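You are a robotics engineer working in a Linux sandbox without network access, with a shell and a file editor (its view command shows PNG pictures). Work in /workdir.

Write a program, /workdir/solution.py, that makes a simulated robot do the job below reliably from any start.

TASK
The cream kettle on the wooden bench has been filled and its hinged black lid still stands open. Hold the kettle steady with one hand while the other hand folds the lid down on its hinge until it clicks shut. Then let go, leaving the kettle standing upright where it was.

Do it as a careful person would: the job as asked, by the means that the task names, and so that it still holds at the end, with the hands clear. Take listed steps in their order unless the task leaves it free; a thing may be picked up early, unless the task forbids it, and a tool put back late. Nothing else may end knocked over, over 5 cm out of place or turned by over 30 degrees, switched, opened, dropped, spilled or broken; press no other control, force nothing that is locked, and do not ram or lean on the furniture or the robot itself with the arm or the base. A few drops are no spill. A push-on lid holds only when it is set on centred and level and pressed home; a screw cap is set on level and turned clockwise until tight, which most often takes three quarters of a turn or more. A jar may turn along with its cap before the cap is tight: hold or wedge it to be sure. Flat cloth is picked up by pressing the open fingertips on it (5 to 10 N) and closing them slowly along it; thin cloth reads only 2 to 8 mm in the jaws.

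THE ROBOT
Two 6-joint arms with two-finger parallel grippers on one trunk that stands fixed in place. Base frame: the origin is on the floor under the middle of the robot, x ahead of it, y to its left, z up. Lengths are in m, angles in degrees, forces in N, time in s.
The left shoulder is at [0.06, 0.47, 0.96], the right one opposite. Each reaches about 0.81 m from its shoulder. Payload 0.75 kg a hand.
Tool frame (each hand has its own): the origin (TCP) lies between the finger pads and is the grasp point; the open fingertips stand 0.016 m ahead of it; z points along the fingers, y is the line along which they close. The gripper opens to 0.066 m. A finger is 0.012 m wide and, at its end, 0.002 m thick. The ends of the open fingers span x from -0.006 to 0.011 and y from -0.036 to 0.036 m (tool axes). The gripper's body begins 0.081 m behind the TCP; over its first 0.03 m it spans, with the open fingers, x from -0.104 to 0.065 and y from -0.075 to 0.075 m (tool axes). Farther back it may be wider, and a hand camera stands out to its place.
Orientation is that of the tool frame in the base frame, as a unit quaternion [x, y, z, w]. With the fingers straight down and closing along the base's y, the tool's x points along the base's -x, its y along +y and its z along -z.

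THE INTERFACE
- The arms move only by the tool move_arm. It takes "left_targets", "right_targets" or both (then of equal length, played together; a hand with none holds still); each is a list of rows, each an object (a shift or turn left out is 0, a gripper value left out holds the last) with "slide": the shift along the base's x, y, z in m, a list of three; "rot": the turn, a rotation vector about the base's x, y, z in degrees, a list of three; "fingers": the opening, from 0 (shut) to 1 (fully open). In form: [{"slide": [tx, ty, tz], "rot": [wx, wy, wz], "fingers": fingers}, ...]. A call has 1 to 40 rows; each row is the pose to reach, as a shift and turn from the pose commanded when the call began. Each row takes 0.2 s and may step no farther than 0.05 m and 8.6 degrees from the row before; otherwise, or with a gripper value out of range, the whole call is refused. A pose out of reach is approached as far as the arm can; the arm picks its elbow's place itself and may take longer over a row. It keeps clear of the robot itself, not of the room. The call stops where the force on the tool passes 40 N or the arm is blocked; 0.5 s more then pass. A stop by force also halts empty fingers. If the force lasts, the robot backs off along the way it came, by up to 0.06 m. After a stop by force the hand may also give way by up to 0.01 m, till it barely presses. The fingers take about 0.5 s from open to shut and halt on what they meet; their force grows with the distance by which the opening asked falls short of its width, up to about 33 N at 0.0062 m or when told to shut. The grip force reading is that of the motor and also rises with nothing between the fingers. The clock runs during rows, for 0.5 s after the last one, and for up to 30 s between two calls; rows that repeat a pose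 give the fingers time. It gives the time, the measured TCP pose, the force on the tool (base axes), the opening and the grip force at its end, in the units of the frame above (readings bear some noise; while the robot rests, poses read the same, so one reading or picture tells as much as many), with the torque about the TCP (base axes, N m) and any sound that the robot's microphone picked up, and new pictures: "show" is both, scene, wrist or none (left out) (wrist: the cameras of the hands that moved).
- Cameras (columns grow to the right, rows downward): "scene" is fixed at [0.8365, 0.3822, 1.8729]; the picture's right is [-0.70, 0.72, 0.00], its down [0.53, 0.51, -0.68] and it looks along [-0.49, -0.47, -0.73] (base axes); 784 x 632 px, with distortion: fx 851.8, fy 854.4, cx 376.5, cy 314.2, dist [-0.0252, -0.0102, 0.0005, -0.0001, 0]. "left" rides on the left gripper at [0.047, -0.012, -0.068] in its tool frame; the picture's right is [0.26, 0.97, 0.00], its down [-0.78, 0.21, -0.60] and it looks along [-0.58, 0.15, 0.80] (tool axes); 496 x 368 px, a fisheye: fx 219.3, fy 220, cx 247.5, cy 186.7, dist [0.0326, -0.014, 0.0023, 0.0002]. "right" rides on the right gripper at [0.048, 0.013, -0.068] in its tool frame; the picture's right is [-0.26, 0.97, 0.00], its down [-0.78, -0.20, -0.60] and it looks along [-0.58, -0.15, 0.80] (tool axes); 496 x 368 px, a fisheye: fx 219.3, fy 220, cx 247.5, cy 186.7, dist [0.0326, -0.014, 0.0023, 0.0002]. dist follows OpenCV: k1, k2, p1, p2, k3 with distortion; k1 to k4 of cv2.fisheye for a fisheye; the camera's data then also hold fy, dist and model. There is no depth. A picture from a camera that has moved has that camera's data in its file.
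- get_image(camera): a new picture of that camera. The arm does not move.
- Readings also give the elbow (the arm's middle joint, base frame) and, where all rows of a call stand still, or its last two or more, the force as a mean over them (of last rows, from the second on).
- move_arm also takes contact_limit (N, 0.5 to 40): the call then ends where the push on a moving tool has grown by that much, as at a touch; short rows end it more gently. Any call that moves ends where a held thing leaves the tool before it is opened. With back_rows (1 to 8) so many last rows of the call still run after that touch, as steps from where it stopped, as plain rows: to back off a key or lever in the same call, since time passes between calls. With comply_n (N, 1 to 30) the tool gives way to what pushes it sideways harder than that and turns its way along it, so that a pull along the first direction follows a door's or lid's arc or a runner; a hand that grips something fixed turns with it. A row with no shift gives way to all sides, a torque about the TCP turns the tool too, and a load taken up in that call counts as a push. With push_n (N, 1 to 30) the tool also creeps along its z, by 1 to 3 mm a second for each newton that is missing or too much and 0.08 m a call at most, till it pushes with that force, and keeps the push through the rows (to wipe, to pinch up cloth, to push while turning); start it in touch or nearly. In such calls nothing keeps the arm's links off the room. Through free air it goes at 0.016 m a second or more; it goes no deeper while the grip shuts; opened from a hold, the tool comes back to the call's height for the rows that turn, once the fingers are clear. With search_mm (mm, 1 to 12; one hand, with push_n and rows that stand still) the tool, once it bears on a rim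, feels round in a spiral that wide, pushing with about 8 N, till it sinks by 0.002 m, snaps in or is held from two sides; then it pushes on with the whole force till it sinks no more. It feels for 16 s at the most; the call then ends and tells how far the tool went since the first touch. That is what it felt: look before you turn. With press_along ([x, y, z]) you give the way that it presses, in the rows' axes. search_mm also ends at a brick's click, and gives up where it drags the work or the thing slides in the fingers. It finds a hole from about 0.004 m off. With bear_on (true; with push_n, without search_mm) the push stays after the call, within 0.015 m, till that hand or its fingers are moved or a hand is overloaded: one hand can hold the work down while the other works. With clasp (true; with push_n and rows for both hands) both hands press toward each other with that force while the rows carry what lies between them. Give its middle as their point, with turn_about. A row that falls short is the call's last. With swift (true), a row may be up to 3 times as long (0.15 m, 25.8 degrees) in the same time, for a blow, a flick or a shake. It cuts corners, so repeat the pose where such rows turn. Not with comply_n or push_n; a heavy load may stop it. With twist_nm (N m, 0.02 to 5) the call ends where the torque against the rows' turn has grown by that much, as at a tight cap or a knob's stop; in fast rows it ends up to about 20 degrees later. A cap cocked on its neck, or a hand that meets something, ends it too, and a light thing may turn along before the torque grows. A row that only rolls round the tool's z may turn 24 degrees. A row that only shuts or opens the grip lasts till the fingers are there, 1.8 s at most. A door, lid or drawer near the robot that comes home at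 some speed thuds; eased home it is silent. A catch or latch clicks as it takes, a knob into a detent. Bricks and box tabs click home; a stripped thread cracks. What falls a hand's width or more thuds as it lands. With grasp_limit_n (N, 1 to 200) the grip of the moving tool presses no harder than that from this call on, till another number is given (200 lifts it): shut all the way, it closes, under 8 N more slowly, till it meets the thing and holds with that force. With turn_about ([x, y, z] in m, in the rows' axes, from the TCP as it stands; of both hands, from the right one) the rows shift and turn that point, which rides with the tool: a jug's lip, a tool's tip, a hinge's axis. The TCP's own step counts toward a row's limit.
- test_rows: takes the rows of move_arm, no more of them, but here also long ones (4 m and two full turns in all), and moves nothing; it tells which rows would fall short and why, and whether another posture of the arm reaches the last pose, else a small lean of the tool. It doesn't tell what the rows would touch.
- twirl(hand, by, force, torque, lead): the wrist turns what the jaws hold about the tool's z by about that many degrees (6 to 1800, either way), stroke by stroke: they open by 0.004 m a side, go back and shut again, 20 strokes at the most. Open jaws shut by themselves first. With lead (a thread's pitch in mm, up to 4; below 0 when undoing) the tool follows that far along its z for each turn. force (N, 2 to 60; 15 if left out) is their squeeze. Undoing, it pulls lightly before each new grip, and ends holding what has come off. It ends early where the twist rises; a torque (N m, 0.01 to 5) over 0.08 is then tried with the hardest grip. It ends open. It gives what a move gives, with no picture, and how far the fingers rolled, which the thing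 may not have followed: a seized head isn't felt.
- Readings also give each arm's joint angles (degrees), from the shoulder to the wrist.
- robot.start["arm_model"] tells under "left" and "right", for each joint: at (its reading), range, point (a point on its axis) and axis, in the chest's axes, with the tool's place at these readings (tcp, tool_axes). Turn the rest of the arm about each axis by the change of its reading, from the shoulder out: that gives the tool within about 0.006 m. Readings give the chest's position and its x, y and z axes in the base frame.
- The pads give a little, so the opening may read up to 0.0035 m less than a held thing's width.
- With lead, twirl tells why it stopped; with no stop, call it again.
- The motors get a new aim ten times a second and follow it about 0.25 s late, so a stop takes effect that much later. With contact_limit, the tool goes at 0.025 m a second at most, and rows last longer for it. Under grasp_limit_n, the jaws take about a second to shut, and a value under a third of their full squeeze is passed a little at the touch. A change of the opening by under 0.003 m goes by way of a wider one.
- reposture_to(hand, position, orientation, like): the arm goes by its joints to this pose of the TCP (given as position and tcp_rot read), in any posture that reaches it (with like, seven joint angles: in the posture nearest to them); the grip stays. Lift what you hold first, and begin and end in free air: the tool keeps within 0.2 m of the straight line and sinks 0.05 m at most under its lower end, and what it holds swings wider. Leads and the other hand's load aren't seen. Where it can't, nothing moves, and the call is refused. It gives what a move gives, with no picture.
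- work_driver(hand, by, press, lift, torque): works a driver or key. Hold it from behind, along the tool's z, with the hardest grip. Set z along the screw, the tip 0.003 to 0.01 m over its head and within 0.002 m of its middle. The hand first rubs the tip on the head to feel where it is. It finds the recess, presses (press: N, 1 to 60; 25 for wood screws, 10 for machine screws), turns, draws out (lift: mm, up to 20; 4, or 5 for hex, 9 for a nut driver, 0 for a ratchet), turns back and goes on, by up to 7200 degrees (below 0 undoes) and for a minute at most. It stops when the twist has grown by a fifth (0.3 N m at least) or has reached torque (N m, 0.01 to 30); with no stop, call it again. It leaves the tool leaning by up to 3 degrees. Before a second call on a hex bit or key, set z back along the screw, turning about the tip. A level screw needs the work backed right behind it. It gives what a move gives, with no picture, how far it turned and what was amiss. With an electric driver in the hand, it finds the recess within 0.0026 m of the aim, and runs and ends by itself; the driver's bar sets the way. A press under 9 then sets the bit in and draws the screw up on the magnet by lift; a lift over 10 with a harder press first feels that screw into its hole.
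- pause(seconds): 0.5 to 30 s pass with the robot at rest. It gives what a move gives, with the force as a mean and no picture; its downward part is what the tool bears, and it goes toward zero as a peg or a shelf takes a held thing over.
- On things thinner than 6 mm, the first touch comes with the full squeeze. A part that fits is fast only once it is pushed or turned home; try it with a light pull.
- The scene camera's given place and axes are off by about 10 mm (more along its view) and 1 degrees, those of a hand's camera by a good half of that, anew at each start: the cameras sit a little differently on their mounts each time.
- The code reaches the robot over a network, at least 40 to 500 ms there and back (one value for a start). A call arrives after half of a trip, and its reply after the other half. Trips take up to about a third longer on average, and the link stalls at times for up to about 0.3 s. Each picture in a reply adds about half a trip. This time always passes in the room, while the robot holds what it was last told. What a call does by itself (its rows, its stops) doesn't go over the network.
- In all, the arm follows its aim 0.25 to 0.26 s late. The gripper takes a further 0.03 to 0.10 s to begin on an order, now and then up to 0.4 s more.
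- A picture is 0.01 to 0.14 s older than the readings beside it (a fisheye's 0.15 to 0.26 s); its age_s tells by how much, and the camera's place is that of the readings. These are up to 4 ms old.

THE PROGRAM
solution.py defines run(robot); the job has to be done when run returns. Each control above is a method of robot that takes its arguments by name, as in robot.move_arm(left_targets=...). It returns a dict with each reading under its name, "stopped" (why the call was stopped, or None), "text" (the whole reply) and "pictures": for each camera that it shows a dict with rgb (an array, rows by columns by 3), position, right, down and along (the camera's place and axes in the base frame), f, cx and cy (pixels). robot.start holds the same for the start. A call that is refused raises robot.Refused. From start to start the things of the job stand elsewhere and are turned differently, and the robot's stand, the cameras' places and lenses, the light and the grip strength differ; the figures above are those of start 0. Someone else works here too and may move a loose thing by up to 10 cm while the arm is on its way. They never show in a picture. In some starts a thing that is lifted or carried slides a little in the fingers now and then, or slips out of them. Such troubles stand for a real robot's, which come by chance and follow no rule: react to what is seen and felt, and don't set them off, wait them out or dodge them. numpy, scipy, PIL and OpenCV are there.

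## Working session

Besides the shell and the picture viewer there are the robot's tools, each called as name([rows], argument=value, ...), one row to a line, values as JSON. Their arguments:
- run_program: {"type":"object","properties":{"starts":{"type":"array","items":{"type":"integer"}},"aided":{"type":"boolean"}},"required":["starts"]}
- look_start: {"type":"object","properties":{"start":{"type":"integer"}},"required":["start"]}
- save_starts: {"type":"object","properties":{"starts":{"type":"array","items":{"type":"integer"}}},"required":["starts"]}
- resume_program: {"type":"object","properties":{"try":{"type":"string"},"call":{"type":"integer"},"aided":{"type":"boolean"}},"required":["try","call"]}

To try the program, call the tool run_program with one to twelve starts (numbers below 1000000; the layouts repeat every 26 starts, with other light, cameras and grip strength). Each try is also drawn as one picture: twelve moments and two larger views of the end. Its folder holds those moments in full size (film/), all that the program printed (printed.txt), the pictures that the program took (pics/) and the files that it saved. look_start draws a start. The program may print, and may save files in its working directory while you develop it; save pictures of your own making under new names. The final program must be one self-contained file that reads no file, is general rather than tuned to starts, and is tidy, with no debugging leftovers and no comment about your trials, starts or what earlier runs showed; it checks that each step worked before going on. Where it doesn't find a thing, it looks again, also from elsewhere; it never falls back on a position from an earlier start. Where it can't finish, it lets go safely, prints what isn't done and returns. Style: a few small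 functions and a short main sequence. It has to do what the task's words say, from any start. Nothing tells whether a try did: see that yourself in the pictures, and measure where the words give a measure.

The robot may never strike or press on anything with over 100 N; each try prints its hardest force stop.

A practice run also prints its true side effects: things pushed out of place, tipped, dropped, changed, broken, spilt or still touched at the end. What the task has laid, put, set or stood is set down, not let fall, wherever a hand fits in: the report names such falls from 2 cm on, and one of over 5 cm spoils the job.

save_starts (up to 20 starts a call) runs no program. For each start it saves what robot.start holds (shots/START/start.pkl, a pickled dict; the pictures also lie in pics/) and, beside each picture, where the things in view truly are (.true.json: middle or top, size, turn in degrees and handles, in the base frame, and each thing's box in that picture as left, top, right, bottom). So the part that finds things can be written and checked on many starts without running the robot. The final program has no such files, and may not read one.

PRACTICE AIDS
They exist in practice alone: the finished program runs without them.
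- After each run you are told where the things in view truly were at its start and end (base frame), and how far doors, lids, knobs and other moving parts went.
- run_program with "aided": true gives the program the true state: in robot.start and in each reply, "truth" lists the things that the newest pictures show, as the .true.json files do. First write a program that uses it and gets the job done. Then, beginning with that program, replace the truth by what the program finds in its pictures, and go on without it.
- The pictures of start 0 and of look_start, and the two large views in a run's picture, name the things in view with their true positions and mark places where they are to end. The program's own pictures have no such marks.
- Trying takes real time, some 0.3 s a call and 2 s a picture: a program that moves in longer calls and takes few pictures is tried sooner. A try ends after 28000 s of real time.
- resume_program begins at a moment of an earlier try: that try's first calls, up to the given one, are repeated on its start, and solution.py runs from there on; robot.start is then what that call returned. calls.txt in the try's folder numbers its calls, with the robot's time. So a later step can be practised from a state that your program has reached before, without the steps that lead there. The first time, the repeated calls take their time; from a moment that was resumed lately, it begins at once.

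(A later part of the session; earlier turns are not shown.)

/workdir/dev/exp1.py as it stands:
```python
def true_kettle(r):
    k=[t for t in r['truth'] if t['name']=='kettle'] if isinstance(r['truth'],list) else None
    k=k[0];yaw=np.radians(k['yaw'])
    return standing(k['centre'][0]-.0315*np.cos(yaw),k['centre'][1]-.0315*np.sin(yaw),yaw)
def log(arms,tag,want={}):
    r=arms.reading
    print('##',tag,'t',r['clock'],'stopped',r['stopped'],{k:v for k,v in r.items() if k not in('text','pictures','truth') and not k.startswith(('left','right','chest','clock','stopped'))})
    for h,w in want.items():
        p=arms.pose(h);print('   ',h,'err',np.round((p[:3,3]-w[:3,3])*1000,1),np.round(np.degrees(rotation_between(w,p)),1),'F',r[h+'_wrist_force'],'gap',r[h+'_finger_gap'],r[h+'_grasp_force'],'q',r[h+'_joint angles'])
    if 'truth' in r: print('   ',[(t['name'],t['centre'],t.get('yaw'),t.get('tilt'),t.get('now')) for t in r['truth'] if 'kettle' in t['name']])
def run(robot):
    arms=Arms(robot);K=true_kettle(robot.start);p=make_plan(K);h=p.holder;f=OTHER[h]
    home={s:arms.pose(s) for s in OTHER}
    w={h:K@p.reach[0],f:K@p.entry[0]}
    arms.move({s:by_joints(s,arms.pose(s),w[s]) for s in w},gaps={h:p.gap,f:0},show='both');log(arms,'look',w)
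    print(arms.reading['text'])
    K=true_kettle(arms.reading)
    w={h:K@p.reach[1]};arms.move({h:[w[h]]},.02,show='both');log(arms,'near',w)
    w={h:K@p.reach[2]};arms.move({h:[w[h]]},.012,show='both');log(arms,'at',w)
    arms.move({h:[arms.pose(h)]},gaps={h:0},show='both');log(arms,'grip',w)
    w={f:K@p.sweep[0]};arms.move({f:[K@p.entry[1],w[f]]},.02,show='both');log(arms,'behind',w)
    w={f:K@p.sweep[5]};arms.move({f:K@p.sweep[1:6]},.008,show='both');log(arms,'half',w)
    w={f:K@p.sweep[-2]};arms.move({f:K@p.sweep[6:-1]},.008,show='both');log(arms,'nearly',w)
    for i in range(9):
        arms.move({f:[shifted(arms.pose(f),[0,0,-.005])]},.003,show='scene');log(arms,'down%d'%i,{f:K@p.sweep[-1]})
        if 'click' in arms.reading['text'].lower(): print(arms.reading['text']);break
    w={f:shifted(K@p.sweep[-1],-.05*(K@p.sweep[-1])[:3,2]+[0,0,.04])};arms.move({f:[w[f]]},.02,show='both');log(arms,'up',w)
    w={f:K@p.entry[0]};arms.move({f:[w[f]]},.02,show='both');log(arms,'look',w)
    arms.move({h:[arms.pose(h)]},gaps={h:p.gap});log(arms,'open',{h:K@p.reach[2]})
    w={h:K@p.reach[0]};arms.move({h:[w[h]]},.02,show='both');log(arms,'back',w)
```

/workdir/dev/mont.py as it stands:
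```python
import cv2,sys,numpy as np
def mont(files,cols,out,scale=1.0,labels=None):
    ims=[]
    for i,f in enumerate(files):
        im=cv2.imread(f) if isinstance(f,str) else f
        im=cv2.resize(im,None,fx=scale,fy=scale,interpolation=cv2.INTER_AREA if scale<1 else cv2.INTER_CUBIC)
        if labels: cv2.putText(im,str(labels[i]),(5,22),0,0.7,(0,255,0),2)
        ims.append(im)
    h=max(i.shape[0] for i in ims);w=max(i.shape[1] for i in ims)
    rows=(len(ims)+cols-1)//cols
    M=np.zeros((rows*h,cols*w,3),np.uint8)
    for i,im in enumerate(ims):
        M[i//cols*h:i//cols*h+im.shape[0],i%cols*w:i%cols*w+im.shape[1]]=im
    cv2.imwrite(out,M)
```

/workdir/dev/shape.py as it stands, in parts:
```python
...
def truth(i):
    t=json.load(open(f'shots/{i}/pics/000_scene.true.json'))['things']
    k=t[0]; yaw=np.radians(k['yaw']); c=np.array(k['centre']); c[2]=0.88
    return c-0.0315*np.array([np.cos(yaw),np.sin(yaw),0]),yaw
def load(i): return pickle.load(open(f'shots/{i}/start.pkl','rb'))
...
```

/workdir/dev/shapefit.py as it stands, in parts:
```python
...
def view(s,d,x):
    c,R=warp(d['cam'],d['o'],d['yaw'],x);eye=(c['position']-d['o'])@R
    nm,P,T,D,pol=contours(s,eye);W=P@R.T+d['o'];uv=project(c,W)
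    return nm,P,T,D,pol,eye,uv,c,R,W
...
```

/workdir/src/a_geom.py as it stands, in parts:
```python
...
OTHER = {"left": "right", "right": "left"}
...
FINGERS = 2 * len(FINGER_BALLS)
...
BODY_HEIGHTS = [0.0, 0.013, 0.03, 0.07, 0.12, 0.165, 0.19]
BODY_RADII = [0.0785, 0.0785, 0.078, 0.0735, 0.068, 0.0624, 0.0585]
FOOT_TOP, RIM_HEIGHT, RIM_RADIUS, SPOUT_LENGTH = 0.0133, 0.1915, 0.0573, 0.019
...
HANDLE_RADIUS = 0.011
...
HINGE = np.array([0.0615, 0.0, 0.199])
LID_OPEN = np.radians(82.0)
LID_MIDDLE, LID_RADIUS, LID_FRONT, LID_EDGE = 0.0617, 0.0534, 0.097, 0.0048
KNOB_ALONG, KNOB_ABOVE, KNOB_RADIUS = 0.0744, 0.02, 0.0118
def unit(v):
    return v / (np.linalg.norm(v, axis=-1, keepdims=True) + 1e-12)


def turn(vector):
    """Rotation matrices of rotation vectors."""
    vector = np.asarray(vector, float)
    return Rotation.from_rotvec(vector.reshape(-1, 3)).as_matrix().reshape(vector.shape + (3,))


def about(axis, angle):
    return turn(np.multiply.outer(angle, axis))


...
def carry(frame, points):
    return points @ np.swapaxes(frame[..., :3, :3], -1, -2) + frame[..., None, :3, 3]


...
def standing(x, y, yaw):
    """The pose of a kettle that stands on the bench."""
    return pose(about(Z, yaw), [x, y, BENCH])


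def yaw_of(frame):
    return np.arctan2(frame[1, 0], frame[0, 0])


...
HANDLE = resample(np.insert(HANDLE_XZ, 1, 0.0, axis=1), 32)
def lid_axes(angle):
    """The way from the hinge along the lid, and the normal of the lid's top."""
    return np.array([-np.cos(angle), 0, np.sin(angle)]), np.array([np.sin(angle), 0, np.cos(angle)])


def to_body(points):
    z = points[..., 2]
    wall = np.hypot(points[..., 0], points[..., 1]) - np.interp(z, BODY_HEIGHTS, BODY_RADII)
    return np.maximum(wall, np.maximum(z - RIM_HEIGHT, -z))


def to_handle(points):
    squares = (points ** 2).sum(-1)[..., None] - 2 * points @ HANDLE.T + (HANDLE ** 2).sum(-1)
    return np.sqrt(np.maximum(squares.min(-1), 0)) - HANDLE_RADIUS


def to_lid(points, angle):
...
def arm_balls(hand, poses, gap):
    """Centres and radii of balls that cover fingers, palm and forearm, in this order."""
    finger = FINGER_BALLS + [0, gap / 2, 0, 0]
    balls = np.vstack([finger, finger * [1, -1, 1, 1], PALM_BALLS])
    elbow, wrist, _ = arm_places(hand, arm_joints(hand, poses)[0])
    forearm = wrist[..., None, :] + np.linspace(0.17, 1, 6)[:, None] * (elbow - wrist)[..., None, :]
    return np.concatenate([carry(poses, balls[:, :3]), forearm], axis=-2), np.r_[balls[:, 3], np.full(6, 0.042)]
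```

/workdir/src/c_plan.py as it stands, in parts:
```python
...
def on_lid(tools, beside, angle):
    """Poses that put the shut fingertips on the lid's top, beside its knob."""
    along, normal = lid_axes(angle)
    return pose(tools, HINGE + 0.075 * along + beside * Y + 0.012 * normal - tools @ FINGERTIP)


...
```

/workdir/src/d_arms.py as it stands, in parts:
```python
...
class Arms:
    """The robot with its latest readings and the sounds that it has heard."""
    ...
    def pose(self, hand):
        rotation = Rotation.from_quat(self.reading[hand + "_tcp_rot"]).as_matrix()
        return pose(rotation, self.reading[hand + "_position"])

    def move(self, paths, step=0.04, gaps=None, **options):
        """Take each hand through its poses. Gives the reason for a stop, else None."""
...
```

```bash
cd /workdir; cut -c1-260 runs/003_start0/printed.txt | head -90; ls runs/003_start0 runs/003_start0/pics | head -40; cat runs/003_start0/calls.txt | cut -c1-200
```

```text
## look t 6.8 stopped None {}
    left err [ 0.7  2.2 -5.4] [ 1.2 -0.1  0.1] F [0.1, 20.8, -2.9] gap 0.066 0.0 q [89.8, 33.2, 0.0, 64.5, -64.9, 90.8, 97.6]
    right err [-1.  -1.3  0.7] [-0.1  0.1 -0.2] F [-1.8, -3.7, 1.0] gap 0.0 25.8 q [37.6, -17.0, 0.0, 98.3, 18.1, 51.7, -23.7]
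    [('kettle', [0.466, -0.013, 0.978], -176.0, 0, None), ('kettle lid', [0.444, -0.015, 1.136], None, None, 81.8), ('kettle switch', [0.435, 0.082, 0.902], None, None, 0.0)]
clock: 6.8
left_position: [0.2429, -0.0264, 1.0543]
left_tcp_rot: [-0.025, 0.842, 0.028, 0.538]
left_wrist_force: [0.1, 20.8, -2.9]
left_moment: [0.07, 0.12, 0.12]
left_finger_gap: 0.066
left_grasp_force: 0.0
left_joint angles: [89.8, 33.2, 0.0, 64.5, -64.9, 90.8, 97.6]
left_elbow: [0.061, 0.256, 1.1781]
right_position: [0.3558, -0.1808, 1.1807]
right_tcp_rot: [-0.427, 0.8, 0.199, 0.372]
right_wrist_force: [-1.8, -3.7, 1.0]
right_moment: [-0.23, 0.24, 0.12]
right_finger_gap: 0.0
right_grasp_force: 25.8
right_joint angles: [37.6, -17.0, 0.0, 98.3, 18.1, 51.7, -23.7]
right_elbow: [0.0359, -0.4889, 1.2641]
left joints allow a turn about the tool's z of: [270.0, -70.0]
right joints allow a turn about the tool's z of: [200.0, -150.0]
chest position: [0.0001, -0.0001, 0.9599]
chest axes: [[1.0, 0.0, 0.0], [0.0, 1.0, 0.0], [0.0, 0.0, 1.0]]
## near t 8.7 stopped None {}
    left err [-3.1 -1.   4.7] [-0.7 -0.   0.1] F [0.0, -4.5, 4.8] gap 0.066 0.2 q [81.0, 34.5, 0.0, 67.5, -66.1, 80.3, 99.5]
    [('kettle', [0.466, -0.013, 0.978], -176.0, 0, None), ('kettle lid', [0.444, -0.015, 1.136], None, None, 81.8), ('kettle switch', [0.435, 0.082, 0.902], None, None, 0.0)]
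## at t 10.7 stopped None {}
    left err [-0.1 -0.2 -3.8] [ 0.   0.1 -0.2] F [-4.3, 11.0, 1.1] gap 0.066 0.0 q [74.7, 38.0, 0.0, 68.0, -68.0, 73.1, 100.0]
    [('kettle', [0.466, -0.013, 0.978], -176.0, 0, None), ('kettle lid', [0.444, -0.015, 1.136], None, None, 81.8), ('kettle switch', [0.435, 0.082, 0.902], None, None, 0.0)]
## grip t 12.2 stopped None {}
    left err [ 1.2  0.5 -4.9] [ 0.5  0.2 -0. ] F [-6.2, 22.9, 0.8] gap 0.0228 32.9 q [74.6, 38.1, 0.0, 67.9, -67.9, 73.3, 99.6]
    [('kettle', [0.465, -0.021, 0.978], -170.0, 0, None), ('kettle lid', [0.444, -0.025, 1.136], None, None, 81.8), ('kettle switch', [0.425, 0.07, 0.902], None, None, 0.0)]
## behind t 14.8 stopped None {}
    right err [-1.1 -2.5 -5.8] [-0.6  0.6  0.1] F [-9.4, -12.2, -8.7] gap 0.0 25.7 q [48.5, 6.5, 0.0, 75.6, 8.2, 49.3, -10.6]
    [('kettle', [0.465, -0.021, 0.978], -170.0, 0, None), ('kettle lid', [0.444, -0.025, 1.136], None, None, 81.8), ('kettle switch', [0.425, 0.07, 0.902], None, None, 0.0)]
## half t 18.0 stopped None {'heard': 'click'}
    right err [-0.4  2.8 -1. ] [0.  0.  0.3] F [-16.7, -13.3, -8.8] gap 0.0 25.7 q [41.7, 19.9, 0.0, 60.3, 14.7, 51.8, -19.0]
    [('kettle', [0.465, -0.021, 0.978], -170.0, 0, None), ('kettle lid', [0.493, -0.017, 1.079], None, None, -0.0), ('kettle switch', [0.425, 0.07, 0.902], None, None, 0.0)]
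## nearly t 20.1 stopped None {}
    right err [1.5 1.1 6.6] [ 0.6 -0.6 -0.1] F [2.8, 3.5, 7.2] gap 0.0 25.9 q [39.8, 22.9, 0.0, 60.9, 17.1, 47.9, -22.5]
    [('kettle', [0.465, -0.021, 0.978], -170.0, 0, None), ('kettle lid', [0.493, -0.017, 1.079], None, None, -0.0), ('kettle switch', [0.425, 0.07, 0.902], None, None, 0.0)]
## down0 t 21.3 stopped None {}
    right err [-1.5  1.1 13. ] [ 0.5 -0.5 -0.2] F [2.9, 2.7, 7.6] gap 0.0 25.8 q [39.8, 22.9, 0.0, 62.0, 17.4, 46.9, -22.8]
    [('kettle', [0.465, -0.021, 0.978], -170.0, 0, None), ('kettle lid', [0.493, -0.017, 1.079], None, None, -0.0), ('kettle switch', [0.425, 0.07, 0.902], None, None, 0.0)]
## down1 t 22.5 stopped None {}
    right err [-0.9  1.1  5.1] [ 0.3 -0.3 -0.1] F [4.9, 4.0, 7.2] gap 0.0 25.7 q [39.8, 23.0, 0.0, 63.4, 17.6, 45.8, -23.2]
    [('kettle', [0.465, -0.021, 0.978], -170.0, 0, None), ('kettle lid', [0.493, -0.017, 1.079], None, None, -0.0), ('kettle switch', [0.425, 0.07, 0.902], None, None, 0.0)]
## down2 t 23.6 stopped None {}
    right err [0.5 2.1 4.2] [ 1.  -0.8 -0.3] F [14.0, 12.4, 13.4] gap 0.0 25.3 q [39.8, 23.0, 0.0, 63.9, 18.2, 44.5, -23.7]
    [('kettle', [0.465, -0.021, 0.978], -170.0, 0, None), ('kettle lid', [0.493, -0.017, 1.079], None, None, -0.0), ('kettle switch', [0.425, 0.07, 0.902], None, None, 0.0)]
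## down3 t 24.8 stopped None {}
    right err [1.1 2.  4. ] [ 1.5 -1.2 -0.5] F [14.8, 12.0, 15.7] gap 0.0 26.0 q [39.7, 22.7, 0.0, 64.7, 18.6, 43.4, -24.1]
    [('kettle', [0.465, -0.021, 0.978], -170.0, 0, None), ('kettle lid', [0.493, -0.017, 1.079], None, None, -0.0), ('kettle switch', [0.425, 0.07, 0.902], None, None, 0.0)]
## down4 t 26.0 stopped None {}
    right err [0.2 0.6 4.1] [ 1.9 -1.6 -0.5] F [14.5, 10.0, 17.2] gap 0.0 25.7 q [39.6, 22.0, 0.0, 66.1, 19.1, 42.2, -24.7]
    [('kettle', [0.465, -0.021, 0.978], -170.0, 0, None), ('kettle lid', [0.493, -0.017, 1.079], None, None, -0.0), ('kettle switch', [0.425, 0.07, 0.902], None, None, 0.0)]
## down5 t 27.1 stopped None {}
    right err [0.4 0.7 4. ] [ 2.3 -1.9 -0.4] F [14.3, 9.6, 18.8] gap 0.0 25.7 q [39.6, 21.8, 0.0, 66.6, 19.4, 41.5, -25.1]
    [('kettle', [0.465, -0.021, 0.978], -170.0, 0, None), ('kettle lid', [0.493, -0.017, 1.079], None, None, -0.0), ('kettle switch', [0.425, 0.07, 0.902], None, None, 0.0)]
## down6 t 28.3 stopped None {}
    right err [-0.2 -0.3  3.7] [ 2.7 -2.3 -0.5] F [13.3, 10.1, 20.7] gap 0.0 26.2 q [39.6, 21.3, 0.0, 67.7, 19.9, 40.3, -25.7]
    [('kettle', [0.465, -0.021, 0.978], -170.0, 0, None), ('kettle lid', [0.493, -0.017, 1.079], None, None, -0.0), ('kettle switch', [0.425, 0.07, 0.902], None, None, 0.0)]
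## down7 t 29.4 stopped None {}
    right err [-0.  -0.4  3.6] [ 2.9 -2.7 -0.6] F [9.5, 7.1, 20.5] gap 0.0 25.9 q [39.6, 21.1, 0.0, 68.3, 20.2, 39.6, -26.0]
    [('kettle', [0.465, -0.021, 0.978], -170.0, 0, None), ('kettle lid', [0.493, -0.017, 1.079], None, None, -0.0), ('kettle switch', [0.425, 0.07, 0.902], None, None, 0.0)]
## down8 t 30.6 stopped None {}
    right err [ 0.7 -0.1  3.4] [ 3.5 -3.1 -0.7] F [14.4, 10.0, 24.6] gap 0.0 25.5 q [39.6, 20.9, 0.0, 69.0, 20.7, 38.4, -26.6]
    [('kettle', [0.465, -0.021, 0.978], -170.0, 0, None), ('kettle lid', [0.493, -0.017, 1.079], None, None, -0.0), ('kettle switch', [0.425, 0.07, 0.902], None, None, 0.0)]
## up t 32.4 stopped None {}
    right err [  0.7   5.4 -56. ] [-4.6  4.4  0.6] F [-1.6, 0.3, -9.5] gap 0.0 25.8 q [38.7, 19.8, 0.0, 62.8, 16.0, 56.3, -21.7]
    [('kettle', [0.465, -0.021, 0.978], -170.0, 0, None), ('kettle lid', [0.493, -0.017, 1.079], None, None, -0.0), ('kettle switch', [0.425, 0.07, 0.902], None, None, 0.0)]
## look t 35.2 stopped None {}
    right err [ 1.1  0.3 20.5] [ 1.2 -1.   0. ] F [9.9, 8.2, 7.8] gap 0.0 26.0 q [37.3, -16.6, 0.0, 95.1, 18.4, 53.0, -23.6]
    [('kettle', [0.465, -0.021, 0.978], -170.0, 0, None), ('kettle lid', [0.493, -0.017, 1.079], None, None, -0.0), ('kettle switch', [0.425, 0.07, 0.902], None, None, 0.0)]
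## open t 37.0 stopped None {}
    left err [ 1.4 -1.1 -5.2] [ 0.2  0.1 -0.1] F [-0.5, -1.6, 2.9] gap 0.066 0.1 q [74.6, 38.5, 0.0, 67.4, -68.0, 73.3, 99.7]
    [('kettle', [0.465, -0.021, 0.978], -170.0, 0, None), ('kettle lid', [0.493, -0.017, 1.079], None, None, -0.0), ('kettle switch', [0.425, 0.07, 0.902], None, None, 0.0)]
## back t 39.3 stopped None {}
    left err [  1.8  -1.9 -19.1] [ 2.8 -0.4 -0.3] F [1.2, 3.5, -8.4] gap 0.066 0.1 q [89.7, 34.8, 0.0, 64.7, -65.1, 90.2, 97.4]
    [('kettle', [0.465, -0.021, 0.978], -170.0, 0, None), ('kettle lid', [0.493, -0.017, 1.079], None, None, -0.0), ('kettle switch', [0.425, 0.07, 0.902], None, None, 0.0)]
runs/003_start0:
calls.txt
film
film.png
pics
printed.txt
solution.py

runs/003_start0/pics:
000_left.json
000_left.png
000_right.json
000_right.png
000_scene.json
000_scene.png
001_left.json
001_left.png
001_right.json
001_right.png
001_scene.json
001_scene.png
002_left.json
002_left.png
002_scene.json
002_scene.png
003_left.json
003_left.png
003_scene.json
003_scene.png
004_left.json
004_left.png
004_scene.json
004_scene.png
005_right.json
005_right.png
005_scene.json
005_scene.png
006_right.json
006_right.png
006_scene.json
1 6.8 s move_arm
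2 8.7 s move_arm
3 10.7 s move_arm
4 12.2 s move_arm
5 14.8 s move_arm
6 18.0 s move_arm
7 20.1 s move_arm
8 21.3 s move_arm
9 22.5 s move_arm
10 23.6 s move_arm
11 24.8 s move_arm
12 26.0 s move_arm
13 27.1 s move_arm
14 28.3 s move_arm
15 29.4 s move_arm
16 30.6 s move_arm
17 32.4 s move_arm
18 35.2 s move_arm
19 37.0 s move_arm
20 39.3 s move_arm
```

View /workdir/runs/003_start0/film.png

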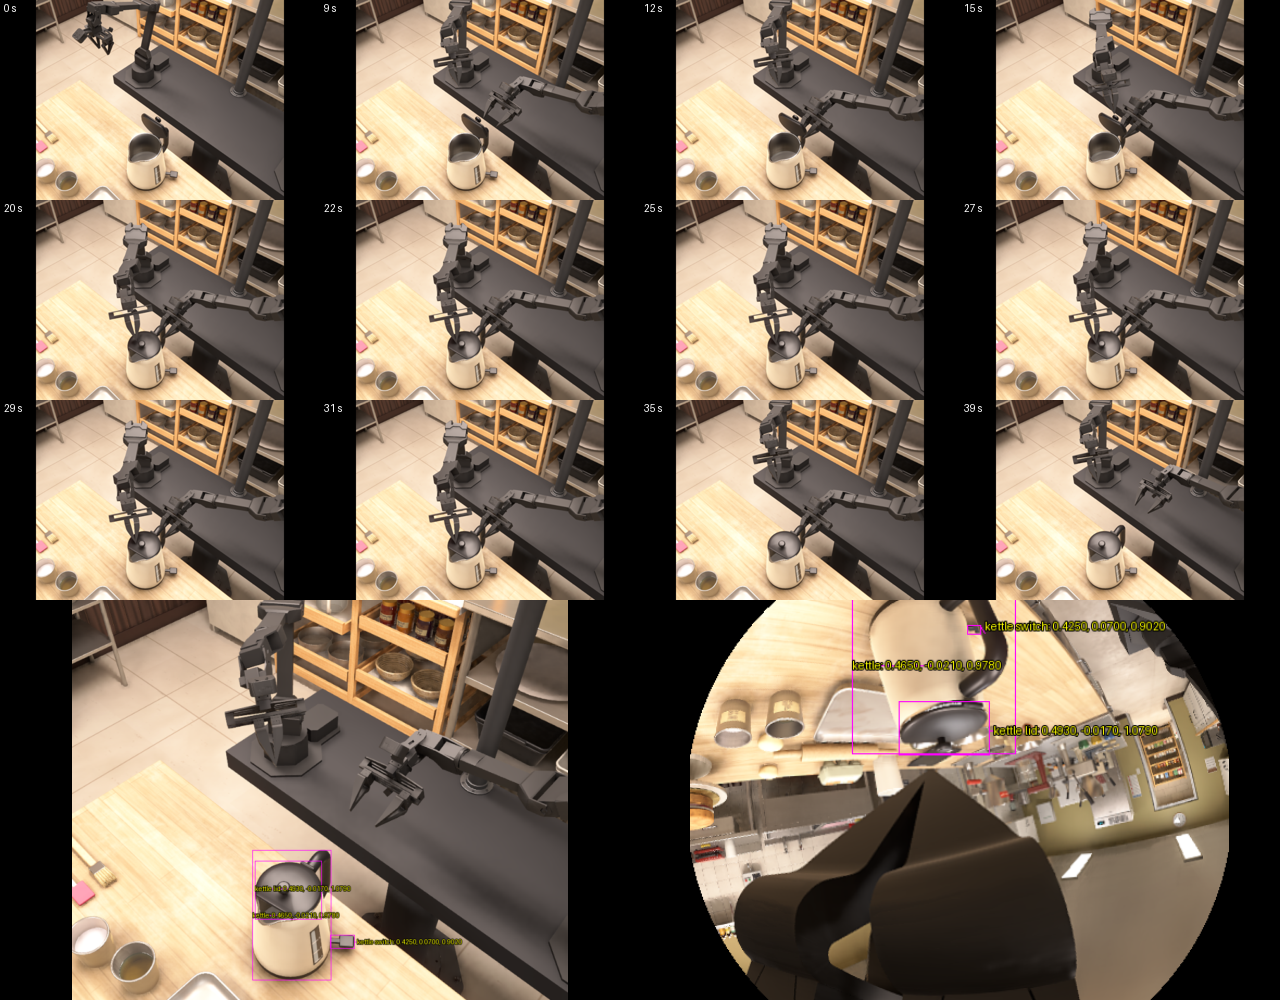

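```bash
cd /workdir; python3 -c "
import sys; sys.path.insert(0,'dev')
from mont import *
d='runs/003_start0/pics/'
L=['001_left','002_left','003_left','004_left','001_right','005_right']
mont([d+l+'.png' for l in L],3,'dev/m1.png',1.25,L)"
python3 - <<'E'
s=open('/workdir/dev/exp1.py').read()
a=s.index('def run')
open('/workdir/dev/exp2.py','w').write(s[:a]+'''
def run(robot):
    arms=Arms(robot);K=true_kettle(robot.start);f='right'
    tool=(np.linalg.inv(K)@arms.pose(f))[:3,:3]
    for a in np.arange(92,30,-3.):
        w=K@on_lid(tool,-.026,np.radians(a))
        arms.move({f:[w]},.004,show='scene')
        r=arms.reading
        print(a,r['clock'],r.get('heard'),np.round((arms.pose(f)-w)[:3,3]*1000),[t['now'] for t in r['truth'] if t['name']=='kettle lid'])
        if r.get('heard'): print(r['text']);break
''')
E
cat src/a_geom.py src/c_plan.py src/d_arms.py dev/exp2.py > solution.py
```

```text
(no output)
```

View /workdir/dev/m1.png

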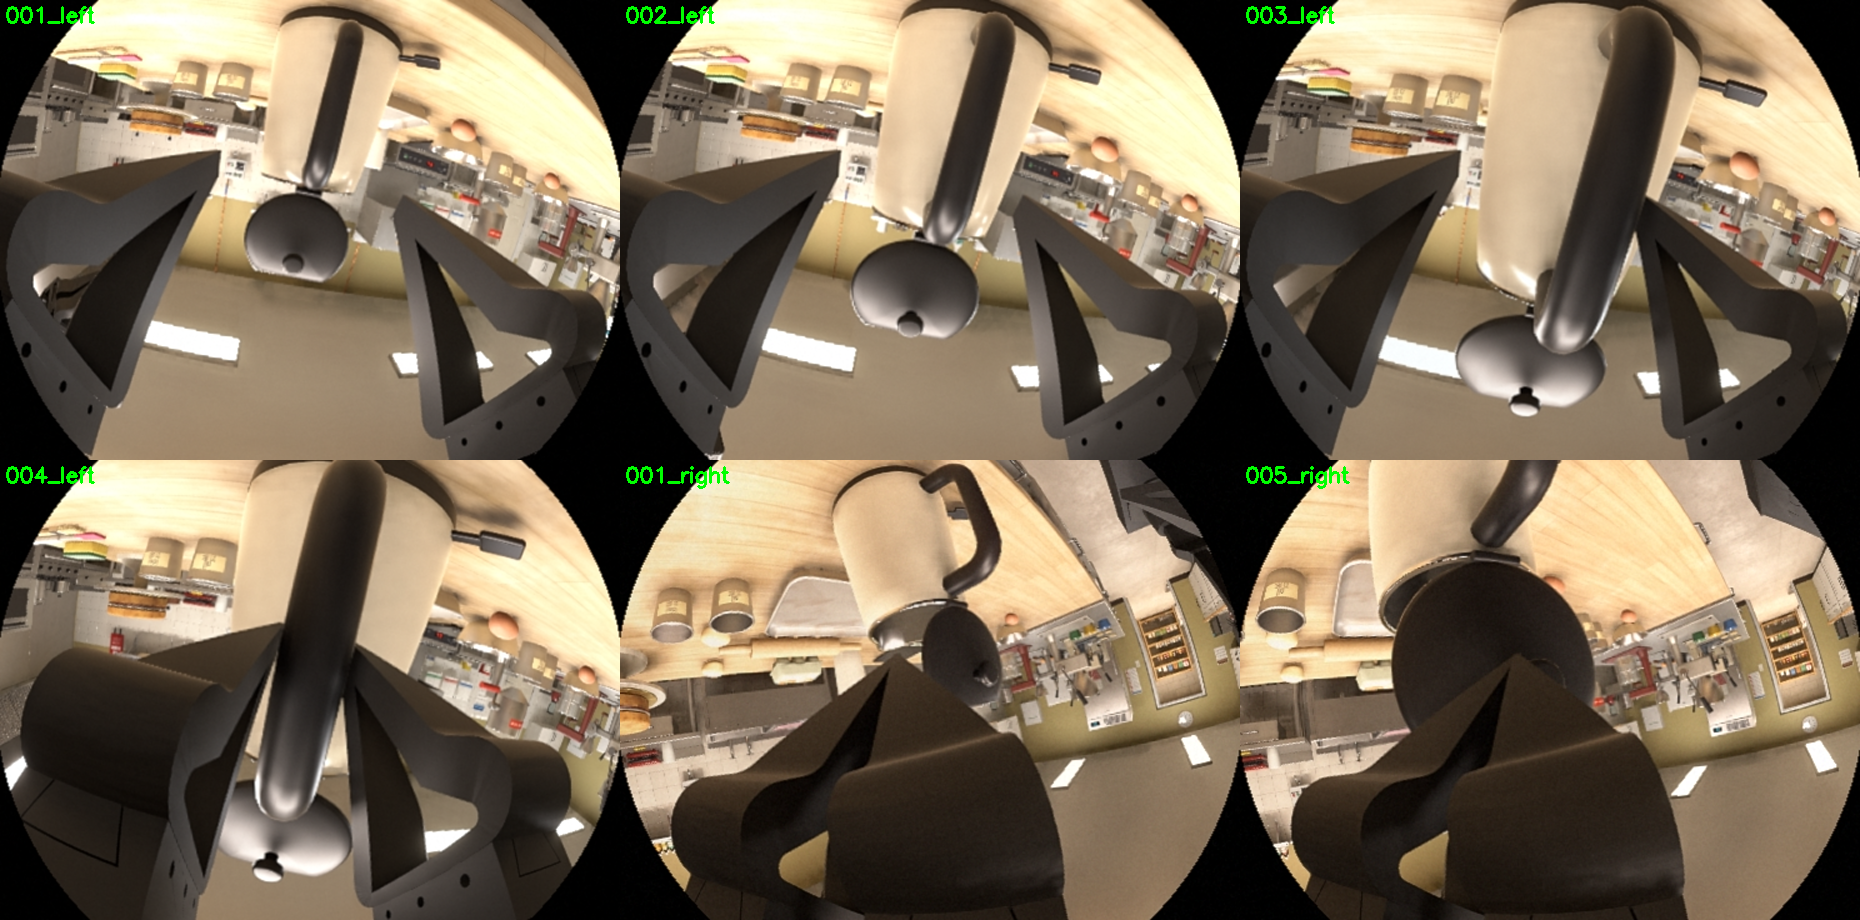

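resume_program(try="003_start0", call=5, aided=true)

```text
start 0: the program ran to its end; ended at 21 s after 4 calls; force stops 0; side effects: kettle is still touched; picture: runs/004_start0/film.png
truly, at the start (base frame, m): kettle middle [0.466, -0.013, 0.978], turned -176.0 degrees; kettle lid middle [0.444, -0.015, 1.136], turned to 81.8 degrees (shut 0.0, open 82.0)
truly, at the end (base frame, m): kettle middle [0.465, -0.021, 0.978], turned -170.0 degrees; kettle lid middle [0.493, -0.017, 1.079], turned to -0.0 degrees (shut 0.0, open 82.0); kettle switch middle [0.425, 0.07, 0.902], turned to 0.0 degrees (shut 0.0, open 14.0); bakers bench drawer middle [0.525, 0.18, 0.738], slid to 0.0 (shut 0.0, open 0.352); oil cup middle [0.75, -0.18, 0.915], turned -90.0 degrees; quarter sheet pan middle [0.77, 0.07, 0.896], turned 90.0 degrees; bakers bench drawer middle [0.526, -0.34, 0.738], slid to 0.0 (shut 0.0, open 0.352); egg middle [0.645, 0.3, 0.901], turned 110.0 degrees
truly, parts that move: kettle lid turns from 0 (shut) to 82 (open) degrees: 81.8 at the start, -0 to 81.8 on the way, -0 at the end; kettle switch turns from 0 (shut) to 14 (open) degrees: 0 at the start, 0 to 0 on the way, 0 at the end; bakers bench drawer slides from 0 (shut) to 352 (open) mm: 0 at the start, 0 to 0 on the way, 0 at the end
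92.0 17.8 None [3. 2. 1.] [78.0]
89.0 18.8 None [-1.  2.  0.] [77.9]
86.0 20.0 None [-2.  2. -0.] [76.1]
83.0 21.2 click [ 0. -1. -1.] [-0.0]
clock: 21.2
left_position: [0.3789, -0.0189, 0.9915]
left_tcp_rot: [-0.027, 0.843, 0.022, 0.536]
left_wrist_force: [-4.4, 13.2, 0.3]
left_moment: [-0.16, 0.03, -0.27]
left_finger_gap: 0.0228
left_grasp_force: 33.5
left_joint angles: [74.6, 38.3, 0.0, 67.6, -67.9, 73.5, 99.6]
left_elbow: [0.1219, 0.246, 1.158]
right_position: [0.4246, -0.0079, 1.1632]
right_tcp_rot: [-0.431, 0.802, 0.196, 0.365]
right_wrist_force: [-13.7, -15.6, -11.7]
right_moment: [0.17, -0.29, -0.06]
right_finger_gap: 0.0
right_grasp_force: 26.0
right_joint angles: [50.1, 17.2, 0.0, 60.2, 6.0, 53.9, -7.8]
right_elbow: [0.1542, -0.3579, 1.229]
right joints allow a turn about the tool's z of: [180.0, -160.0]
chest position: [0.0, 0.0, 0.9599]
chest axes: [[1.0, 0.0, 0.0001], [0.0, 1.0, -0.0001], [-0.0001, 0.0001, 1.0]]
heard: click
```

```bash
cd /workdir; cat > src/b_see.py <<'E'


# ---------------------------------------------------------------- seeing

BASE, SIDE, RIM, GRIP, LID = range(5)
DIRECTIONS = 16


@dataclass
class Outline:
    """Points of the kettle's visible edges, with their tangents and the way from the dark to the light side."""
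    points: np.ndarray
    tangents: np.ndarray
    outward: np.ndarray
    parts: np.ndarray

    def only(self, keep):
        return Outline(self.points[keep], self.tangents[keep], self.outward[keep], self.parts[keep])


def tube_edge(centres, radius, eye, inside):
    """The silhouette of a tube, on the side that faces away from `inside`."""
    tangents = unit(np.gradient(centres, axis=0))
    outward = unit(np.cross(tangents, centres - eye))
    outward *= np.sign(((centres - inside) * outward).sum(-1))[:, None]
    return centres + radius * outward, tangents, outward


def body_edges(eye):
    around = np.linspace(-np.pi, np.pi, 60, endpoint=False)
    radial = np.stack([np.cos(around), np.sin(around), 0 * around], axis=1)
    front = radial[(radial * unit(eye - BODY_RADII[0] * radial)).sum(-1) > 0.12]
    spout = SPOUT_LENGTH * np.exp(-((np.pi - np.abs(around)) / 0.307) ** 2)
    rim = radial * (RIM_RADIUS + spout)[:, None] + RIM_HEIGHT * Z
    edges = [(BASE, front * BODY_RADII[0], np.cross(Z, front), front - Z),
             (BASE, front * BODY_RADII[0] + FOOT_TOP * Z, np.cross(Z, front), 0 * front + Z),
             (RIM, rim, unit(np.roll(rim, -1, 0) - np.roll(rim, 1, 0)), radial)]
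    z = np.linspace(0.02, 0.17, 16)
    radius = np.interp(z, BODY_HEIGHTS, BODY_RADII)
    slope = np.gradient(radius, z)
    graze = np.arccos(np.clip((radius + slope * (eye[2] - z)) / np.hypot(eye[0], eye[1]), -1, 1))
    for sign in (1, -1):
        out = about(Z, np.arctan2(eye[1], eye[0]) + sign * graze)[..., 0]
        edges.append((SIDE, out * radius[:, None] + np.outer(z, Z), out * slope[:, None] + Z, out))
    return edges


def fitting_edges(eye, lid):
    tangents = unit(np.gradient(HANDLE, axis=0))
    across = unit(np.cross(tangents, HANDLE - eye))
    edges = [(GRIP, HANDLE + HANDLE_RADIUS * out, tangents, out) for out in (across, -across)]
    along, normal = lid_axes(lid)
    around = np.linspace(-2.8, 2.8, 44)[:, None]
    plate = (HINGE + np.minimum(LID_MIDDLE + LID_RADIUS * np.cos(around), LID_FRONT) * along
             + LID_RADIUS * np.sin(around) * Y - 0.0024 * normal)
    knob = HINGE + KNOB_ALONG * along + KNOB_ABOVE * normal
    ring = knob + (KNOB_RADIUS - 0.0044) * (np.cos(around[::4]) * along + np.sin(around[::4]) * Y)
    return edges + [(LID, *tube_edge(plate, LID_EDGE, eye, plate.mean(0))), (LID, *tube_edge(ring, 0.0044, eye, knob))]


def outline(eye, lid):
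    """The edges that the kettle shows to an eye in its frame, without those that lie black on black."""
    edges = body_edges(eye) + fitting_edges(eye, lid)
    found = Outline(*(np.concatenate([edge[i] for edge in edges]) for i in (1, 2, 3)),
                    np.concatenate([np.full(len(edge[1]), edge[0]) for edge in edges]))
    toward = np.arange(-0.2, 0.2, 0.005)
    rays = (found.points + 0.0035 * unit(found.outward))[:, None] + unit(eye - found.points)[:, None] * toward[:, None]
    black = np.minimum(to_handle(rays), to_lid(rays, lid)) < 0
    before = toward > 0.004
    hidden = (black | (to_body(rays) < 0) & (found.parts != BASE)[:, None])[:, before].any(1)
    return found.only(~hidden & ~(black.any(1) & (found.parts >= RIM)))


class View:
    """A picture with its camera and its edges. The camera's turn is uncertain about `pivot`, by `wobble` radians."""

    def __init__(self, picture, pivot, wobble, balls):
        self.picture, self.pivot, self.wobble, self.balls = picture, np.asarray(pivot), wobble, balls
        self.eye = np.asarray(picture["position"], float)
        self.axes = np.array([picture["right"], picture["down"], picture["along"]], float)
        colour = np.log(cv2.GaussianBlur(picture["rgb"].astype(np.float32), (0, 0), 0.9) + 30)
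        layers = colour.mean(2), 2.5 * (colour[..., 2] - colour[..., 0])
        self.slopes = np.array([np.gradient(layer)[::-1] for layer in layers])
        self.size = np.array(colour.shape[1::-1])

    def project(self, points):
        x, y, z = np.moveaxis((points - self.eye) @ self.axes.T, -1, 0)
        k = self.picture["dist"]
        if self.picture["model"] == "fisheye":
            side = np.hypot(x, y) + 1e-9
            angle = np.arctan2(side, z)
            scale = angle * np.polyval([k[3], k[2], k[1], k[0], 1], angle ** 2) / side
            x, y = x * scale, y * scale
        else:
            x, y = np.clip(np.array([x, y]) / np.maximum(z, 1e-3), -1, 1)
            square = x * x + y * y
            scale = np.polyval([k[4], k[1], k[0], 1], square)
            x, y = (x * scale + 2 * k[2] * x * y + k[3] * (square + 2 * x * x),
                    y * scale + 2 * k[3] * x * y + k[2] * (square + 2 * y * y))
        return np.stack([self.picture["f"] * x + self.picture["cx"], self.picture["fy"] * y + self.picture["cy"]], -1)

    def sees(self, points):
        """Whether points lie inside the picture and not behind one of the robot's arms."""
        pixels = self.project(points)
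        inside = ((pixels > 3) & (pixels < self.size - 4)).all(-1)
        if self.picture["model"] == "fisheye":
            inside &= np.linalg.norm(pixels - self.size / 2, axis=-1) < 0.48 * self.size[0]
        centres, radii = self.balls
        depth = unit(points - self.eye) @ (centres - self.eye).T
        miss = ((centres - self.eye) ** 2).sum(-1) - depth ** 2
        nearer = (depth > 0) & (depth < np.linalg.norm(points - self.eye, axis=-1)[:, None] + radii)
        return inside & ~(nearer & (miss < radii ** 2)).any(-1)

    def edges_of(self, kettle, lid):
        """The outline that a kettle at this pose shows in the picture."""
        found = outline((self.eye - kettle[:3, 3]) @ kettle[:3, :3], lid)
        return found.only(self.sees(carry(kettle, found.points)))

    def normals(self, kettle, edges):
        pixels, ahead, out = (self.project(carry(kettle, edges.points + 0.001 * step))
                              for step in (0, edges.tangents, edges.outward))
        normals = unit(ahead - pixels)[:, ::-1] * [1, -1]
        return pixels, normals * np.where(((out - pixels) * normals).sum(-1) < 0, -1, 1)[:, None]

    def profiles(self, kettle, edges, offsets):
        """How steeply, and how cleanly along the normal, the picture changes at offsets from the outline."""
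        pixels, normals = self.normals(kettle, edges)
        spots = pixels[:, None] + normals[:, None] * offsets[:, None]
        slopes = np.array([[map_coordinates(s, [spots[..., 1], spots[..., 0]], order=1) for s in layer]
                           for layer in self.slopes])
        rise, sizes = np.einsum("lkno,nk->lno", slopes, normals), np.hypot(slopes[:, 0], slopes[:, 1])
        side = (edges.parts == SIDE)[:, None]
        rise = np.where(side, np.hypot(*rise), np.maximum(rise[0], 0))
        return pixels, normals, rise, edge_quality(rise, np.where(side, np.hypot(*sizes), sizes[0]))

    def edge_maps(self, slack):
        """For each direction, how much better than usual an edge is within `slack` pixels: dark to light, then any."""
        sizes, maps = np.hypot(self.slopes[:, 0], self.slopes[:, 1]), np.empty((2, DIRECTIONS, *self.size[::-1]), "f")
        for index, angle in enumerate(np.arange(DIRECTIONS) * 2 * np.pi / DIRECTIONS):
            rise = self.slopes[:, 0] * float(np.cos(angle)) + self.slopes[:, 1] * float(np.sin(angle))
            for kind, quality in enumerate([edge_quality(np.maximum(rise[0], 0), sizes[0]),
                                            edge_quality(np.hypot(*rise), np.hypot(*sizes))]):
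                near = cv2.dilate(cv2.blur(quality, (3, 3)), np.ones((2 * slack + 1,) * 2))
                maps[kind, index] = near - 0.7 * cv2.blur(near, (41, 41))
        return maps


def edge_quality(rise, size):
    return (rise / (size + 1e-6)) ** 6 * size ** 2 / (size ** 2 + 0.025 ** 2)


def shift_scores(view, maps, kettle, edges, shifts):
    """How well the outline matches the edge maps for each shift of the kettle."""
    _, normals = view.normals(kettle, edges)
    direction = np.round(np.arctan2(normals[:, 1], normals[:, 0]) * DIRECTIONS / (2 * np.pi)).astype(int) % DIRECTIONS
    pixels = np.round(view.project(carry(kettle, edges.points) + shifts[:, None])).astype(int)
    inside = ((pixels >= 0) & (pixels < view.size)).all(-1)
    column, row = np.moveaxis(np.clip(pixels, 0, view.size - 1), -1, 0)
    return (maps[(edges.parts == SIDE) * 1, direction, row, column] * inside).sum(-1) / (len(normals) + 30)


def grid(*axes):
    return np.stack(np.meshgrid(*axes), -1).reshape(-1, len(axes))


def peaks(places, scores, count, spacing):
    """Indices of the best places that lie `spacing` apart."""
    chosen, scores = [], scores.copy()
    for _ in range(count):
        chosen.append(scores.argmax())
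        scores[np.linalg.norm(places - places[chosen[-1]], axis=-1) < spacing] = -np.inf
    return chosen


@dataclass
class Sighting:
    """The upright kettle, the turn by which the camera is truly off its reading, and the share of edges found."""
    kettle: np.ndarray
    twist: np.ndarray
    score: float
    count: int


def as_read(view, state):
    """Where the camera, taken at its reading, sees the kettle of a state (x, y, z, yaw, the camera's twist)."""
    back = turn(-state[4:])
    return pose(back @ about(Z, state[3]), view.pivot + back @ (state[:3] - view.pivot))


def refine(view, state, lid, expected, spread):
    """Pull the outline onto the picture's edges. `expected` and `spread` are the prior of (x, y, z, yaw)."""
    state, expected, spread = state.copy(), np.r_[expected, 0, 0, 0], np.r_[spread, [view.wobble] * 3]
    for round_, reach in enumerate([9, 8, 7, 6, 5, 4, 3, 3, 2, 2]):
        kettle = as_read(view, state)
        if round_ % 3 == 0:
            edges = view.edges_of(kettle, lid)
        if len(edges.parts) < 30:
            return Sighting(kettle, state[4:], 0.0, 0)
        offsets = np.arange(-reach, reach + 0.1, 0.25)
        pixels, normals, rise, quality = view.profiles(kettle, edges, offsets)
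        crest = (rise >= np.roll(rise, 1, 1)) & (rise > np.roll(rise, -1, 1)) & (np.abs(offsets) < reach)
        merit = crest * quality * rise ** 0.3 * np.exp(-(offsets / reach) ** 2)
        best = merit.argmax(1)
        miss, trust = offsets[best], (crest * quality)[np.arange(len(best)), best]
        slopes = np.array([((view.project(carry(as_read(view, state + step), edges.points)) - pixels) * normals).sum(-1)
                           for step in 1e-4 * np.eye(7)]).T / 1e-4
        change = np.zeros(7)
        for _ in range(3):
            weight = trust / (1 + ((miss - slopes @ change) / (0.35 * reach)) ** 2) / (0.6 * reach) ** 2
            change = np.linalg.solve(slopes.T @ (slopes * weight[:, None]) + np.diag(spread ** -2),
                                     slopes.T @ (miss * weight) + (expected - state) / spread ** 2)
        state += change
    return Sighting(pose(about(Z, state[3]), state[:3]), state[4:],
                    edge_match(view, as_read(view, state), edges).mean(), len(edges.parts))


def edge_match(view, kettle, edges):
    """For each point of the outline, how well it lies on the crest of an edge (0 to 1)."""
    offsets = np.arange(-4, 4.1, 0.5)
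    _, _, rise, quality = view.profiles(kettle, edges, offsets)
    near = np.abs(offsets) <= 1.0
    return quality[:, near].max(1) * (rise[:, near].max(1) / (rise.max(1) + 1e-6)) ** 2


def search_bench(view, lid):
    """Find the kettle anywhere on the bench: first its round body, then its turn."""
    maps, places, scores = view.edge_maps(2), [], []
    tile = grid(*[np.arange(-0.075, 0.075, 0.006)] * 2, [0])
    for x, y in grid(np.arange(0.3, 0.8, 0.15), np.arange(-0.45, 0.5, 0.15)):
        kettle = standing(x, y, np.arctan2(y - view.eye[1], x - view.eye[0]))
        edges = outline((view.eye - kettle[:3, 3]) @ kettle[:3, :3], lid)
        places.append(kettle[:3, 3] + tile)
        scores.append(shift_scores(view, maps, kettle, edges.only(edges.parts <= RIM), tile))
    places, guesses = np.concatenate(places), []
    nudges = grid(*[np.arange(-0.012, 0.013, 0.004)] * 2, [0])
    for place in places[peaks(places, np.concatenate(scores), 6, 0.025)]:
        for yaw in np.radians(np.arange(0, 360, 12)):
            kettle = standing(place[0], place[1], yaw)
            local = shift_scores(view, maps, kettle, view.edges_of(kettle, lid), nudges)
            guesses.append(np.r_[place + nudges[local.argmax()], yaw, local.max()])
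    guesses = np.array(guesses)
    sightings = [refine(view, np.r_[guess[:4], 0, 0, 0], lid, guess[:4], [0.05, 0.05, 0.012, 0.3])
                 for guess in guesses[peaks(guesses[:, :4] * [1, 1, 1, 0.05], guesses[:, 4], 6, 0.015)]]
    return max(sightings, key=merit_of)


def merit_of(sighting):
    return sighting.score * sighting.count / (sighting.count + 30)


def search_near(view, kettle, lid, reach):
    """Find the kettle within `reach` of where it is expected, turned about as expected."""
    span = np.linspace(-reach, reach, 15)
    shifts = grid(span, span, span * min(1, 0.035 / reach))
    scores = shift_scores(view, view.edge_maps(4), kettle, view.edges_of(kettle, lid), shifts)
    expected = np.r_[kettle[:3, 3], yaw_of(kettle)]
    starts = [np.zeros(3), *shifts[peaks(shifts, scores, 6, 0.4 * reach)]]
    return max((refine(view, np.r_[expected + np.r_[shift, 0], 0, 0, 0], lid, expected, [reach, reach, 0.02, 0.03])
                for shift in starts), key=merit_of)


def view_of(reading, camera, picture):
    """The view of a camera, with the arms' places taken from the reading."""
    balls = [arm_balls(hand, tool_pose(reading, hand), reading[hand + "_finger_gap"]) for hand in OTHER]
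    if camera == "scene":
        return View(picture, picture["position"], 0.012, [np.concatenate(part) for part in zip(*balls)])
    own = list(OTHER).index(camera)
    balls[own] = balls[own][0][:FINGERS], balls[own][1][:FINGERS]
    return View(picture, reading[camera + "_position"], 0.06, [np.concatenate(part) for part in zip(*balls)])


def tool_pose(reading, hand):
    return pose(Rotation.from_quat(reading[hand + "_tcp_rot"]).as_matrix(), reading[hand + "_position"])
E
cat > dev/lib.py <<'E'
import sys,time,json,pickle,os; sys.path.insert(0,'/workdir/dev')
from shape import truth,load
from mont import mont
exec(''.join(open('/workdir/src/'+f).read() for f in('a_geom.py','b_see.py','c_plan.py','d_arms.py')))
def draw(view,s,lid,scale=1.0,txt=''):
    st=np.r_[s.kettle[:3,3],yaw_of(s.kettle),s.twist];K=as_read(view,st);e=view.edges_of(K,lid)
    im=cv2.resize(view.picture['rgb'][...,::-1],None,fx=scale,fy=scale,interpolation=cv2.INTER_CUBIC)
    if len(e.parts):
      m=edge_match(view,K,e)
      for p,q in zip(view.project(carry(K,e.points)),m): cv2.circle(im,tuple(np.round((p+.5)*scale-.5).astype(int)),1,(0,255,0) if q>.5 else (0,0,255),-1)
    cv2.putText(im,txt,(5,im.shape[0]-8),0,.6,(0,255,255),2)
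    return im
E
cat > dev/tscene.py <<'E'
from lib import *
from multiprocessing import Pool
cv2.setNumThreads(1)
def one(i):
    st=load(i);t=time.time();v=view_of(st,'scene',st['pictures']['scene']);s=search_bench(v,LID_OPEN);o,yaw=truth(i)
    e=(s.kettle[:3,3]-o)*1000;dy=(np.degrees(yaw_of(s.kettle)-yaw)+180)%360-180
    return i,e,dy,s.score,s.count,time.time()-t
if __name__=='__main__':
    L=sorted(int(d) for d in os.listdir('shots')) if len(sys.argv)<2 else eval(sys.argv[1])
    R=Pool(2).map(one,L)
    for r in R:
        if len(R)<=40 and len(sys.argv)>1 or np.abs(r[1]).max()>30 or abs(r[2])>3 or r[3]<.55: print(r[0],np.round(r[1]),round(r[2],1),round(r[3],2),r[4],round(r[5],1))
    E=np.array([np.r_[r[1],r[2],r[3],r[5]] for r in R]);print(len(R),'mean',E.mean(0).round(2),'std',E.std(0).round(2),'minscore',E[:,4].min())
E
OMP_NUM_THREADS=1 python3 dev/tscene.py
```

```text
27 [-35. -24.  -2.] 0.1 0.82 230 3.3
40 mean [-3.04 -1.29 -1.57 -0.14  0.82  3.29] std [14.2  12.21  8.    0.77  0.06  0.66] minscore 0.6629871057760359
```

save_starts(starts=[40,41,42,43,44,45,46,47,48,49,50,51,52,53,54,55,56,57,58,59])

```text
shots/40: start.pkl, pics/000_scene.true.json, pics/000_right.true.json, pics/000_left.true.json
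shots/41: start.pkl, pics/000_scene.true.json, pics/000_right.true.json, pics/000_left.true.json
shots/42: start.pkl, pics/000_scene.true.json, pics/000_right.true.json, pics/000_left.true.json
shots/43: start.pkl, pics/000_scene.true.json, pics/000_right.true.json, pics/000_left.true.json
shots/44: start.pkl, pics/000_scene.true.json, pics/000_right.true.json, pics/000_left.true.json
shots/45: start.pkl, pics/000_scene.true.json, pics/000_right.true.json, pics/000_left.true.json
shots/46: start.pkl, pics/000_scene.true.json, pics/000_right.true.json, pics/000_left.true.json
shots/47: start.pkl, pics/000_scene.true.json, pics/000_right.true.json, pics/000_left.true.json
shots/48: start.pkl, pics/000_scene.true.json, pics/000_right.true.json, pics/000_left.true.json
shots/49: start.pkl, pics/000_scene.true.json, pics/000_right.true.json, pics/000_left.true.json
shots/50: start.pkl, pics/000_scene.true.json, pics/000_right.true.json, pics/000_left.true.json
shots/51: start.pkl, pics/000_scene.true.json, pics/000_right.true.json, pics/000_left.true.json
shots/52: start.pkl, pics/000_scene.true.json, pics/000_right.true.json, pics/000_left.true.json
shots/53: start.pkl, pics/000_scene.true.json, pics/000_right.true.json, pics/000_left.true.json
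shots/54: start.pkl, pics/000_scene.true.json, pics/000_right.true.json, pics/000_left.true.json
shots/55: start.pkl, pics/000_scene.true.json, pics/000_right.true.json, pics/000_left.true.json
shots/56: start.pkl, pics/000_scene.true.json, pics/000_right.true.json, pics/000_left.true.json
shots/57: start.pkl, pics/000_scene.true.json, pics/000_right.true.json, pics/000_left.true.json
shots/58: start.pkl, pics/000_scene.true.json, pics/000_right.true.json, pics/000_left.true.json
shots/59: start.pkl, pics/000_scene.true.json, pics/000_right.true.json, pics/000_left.true.json
```

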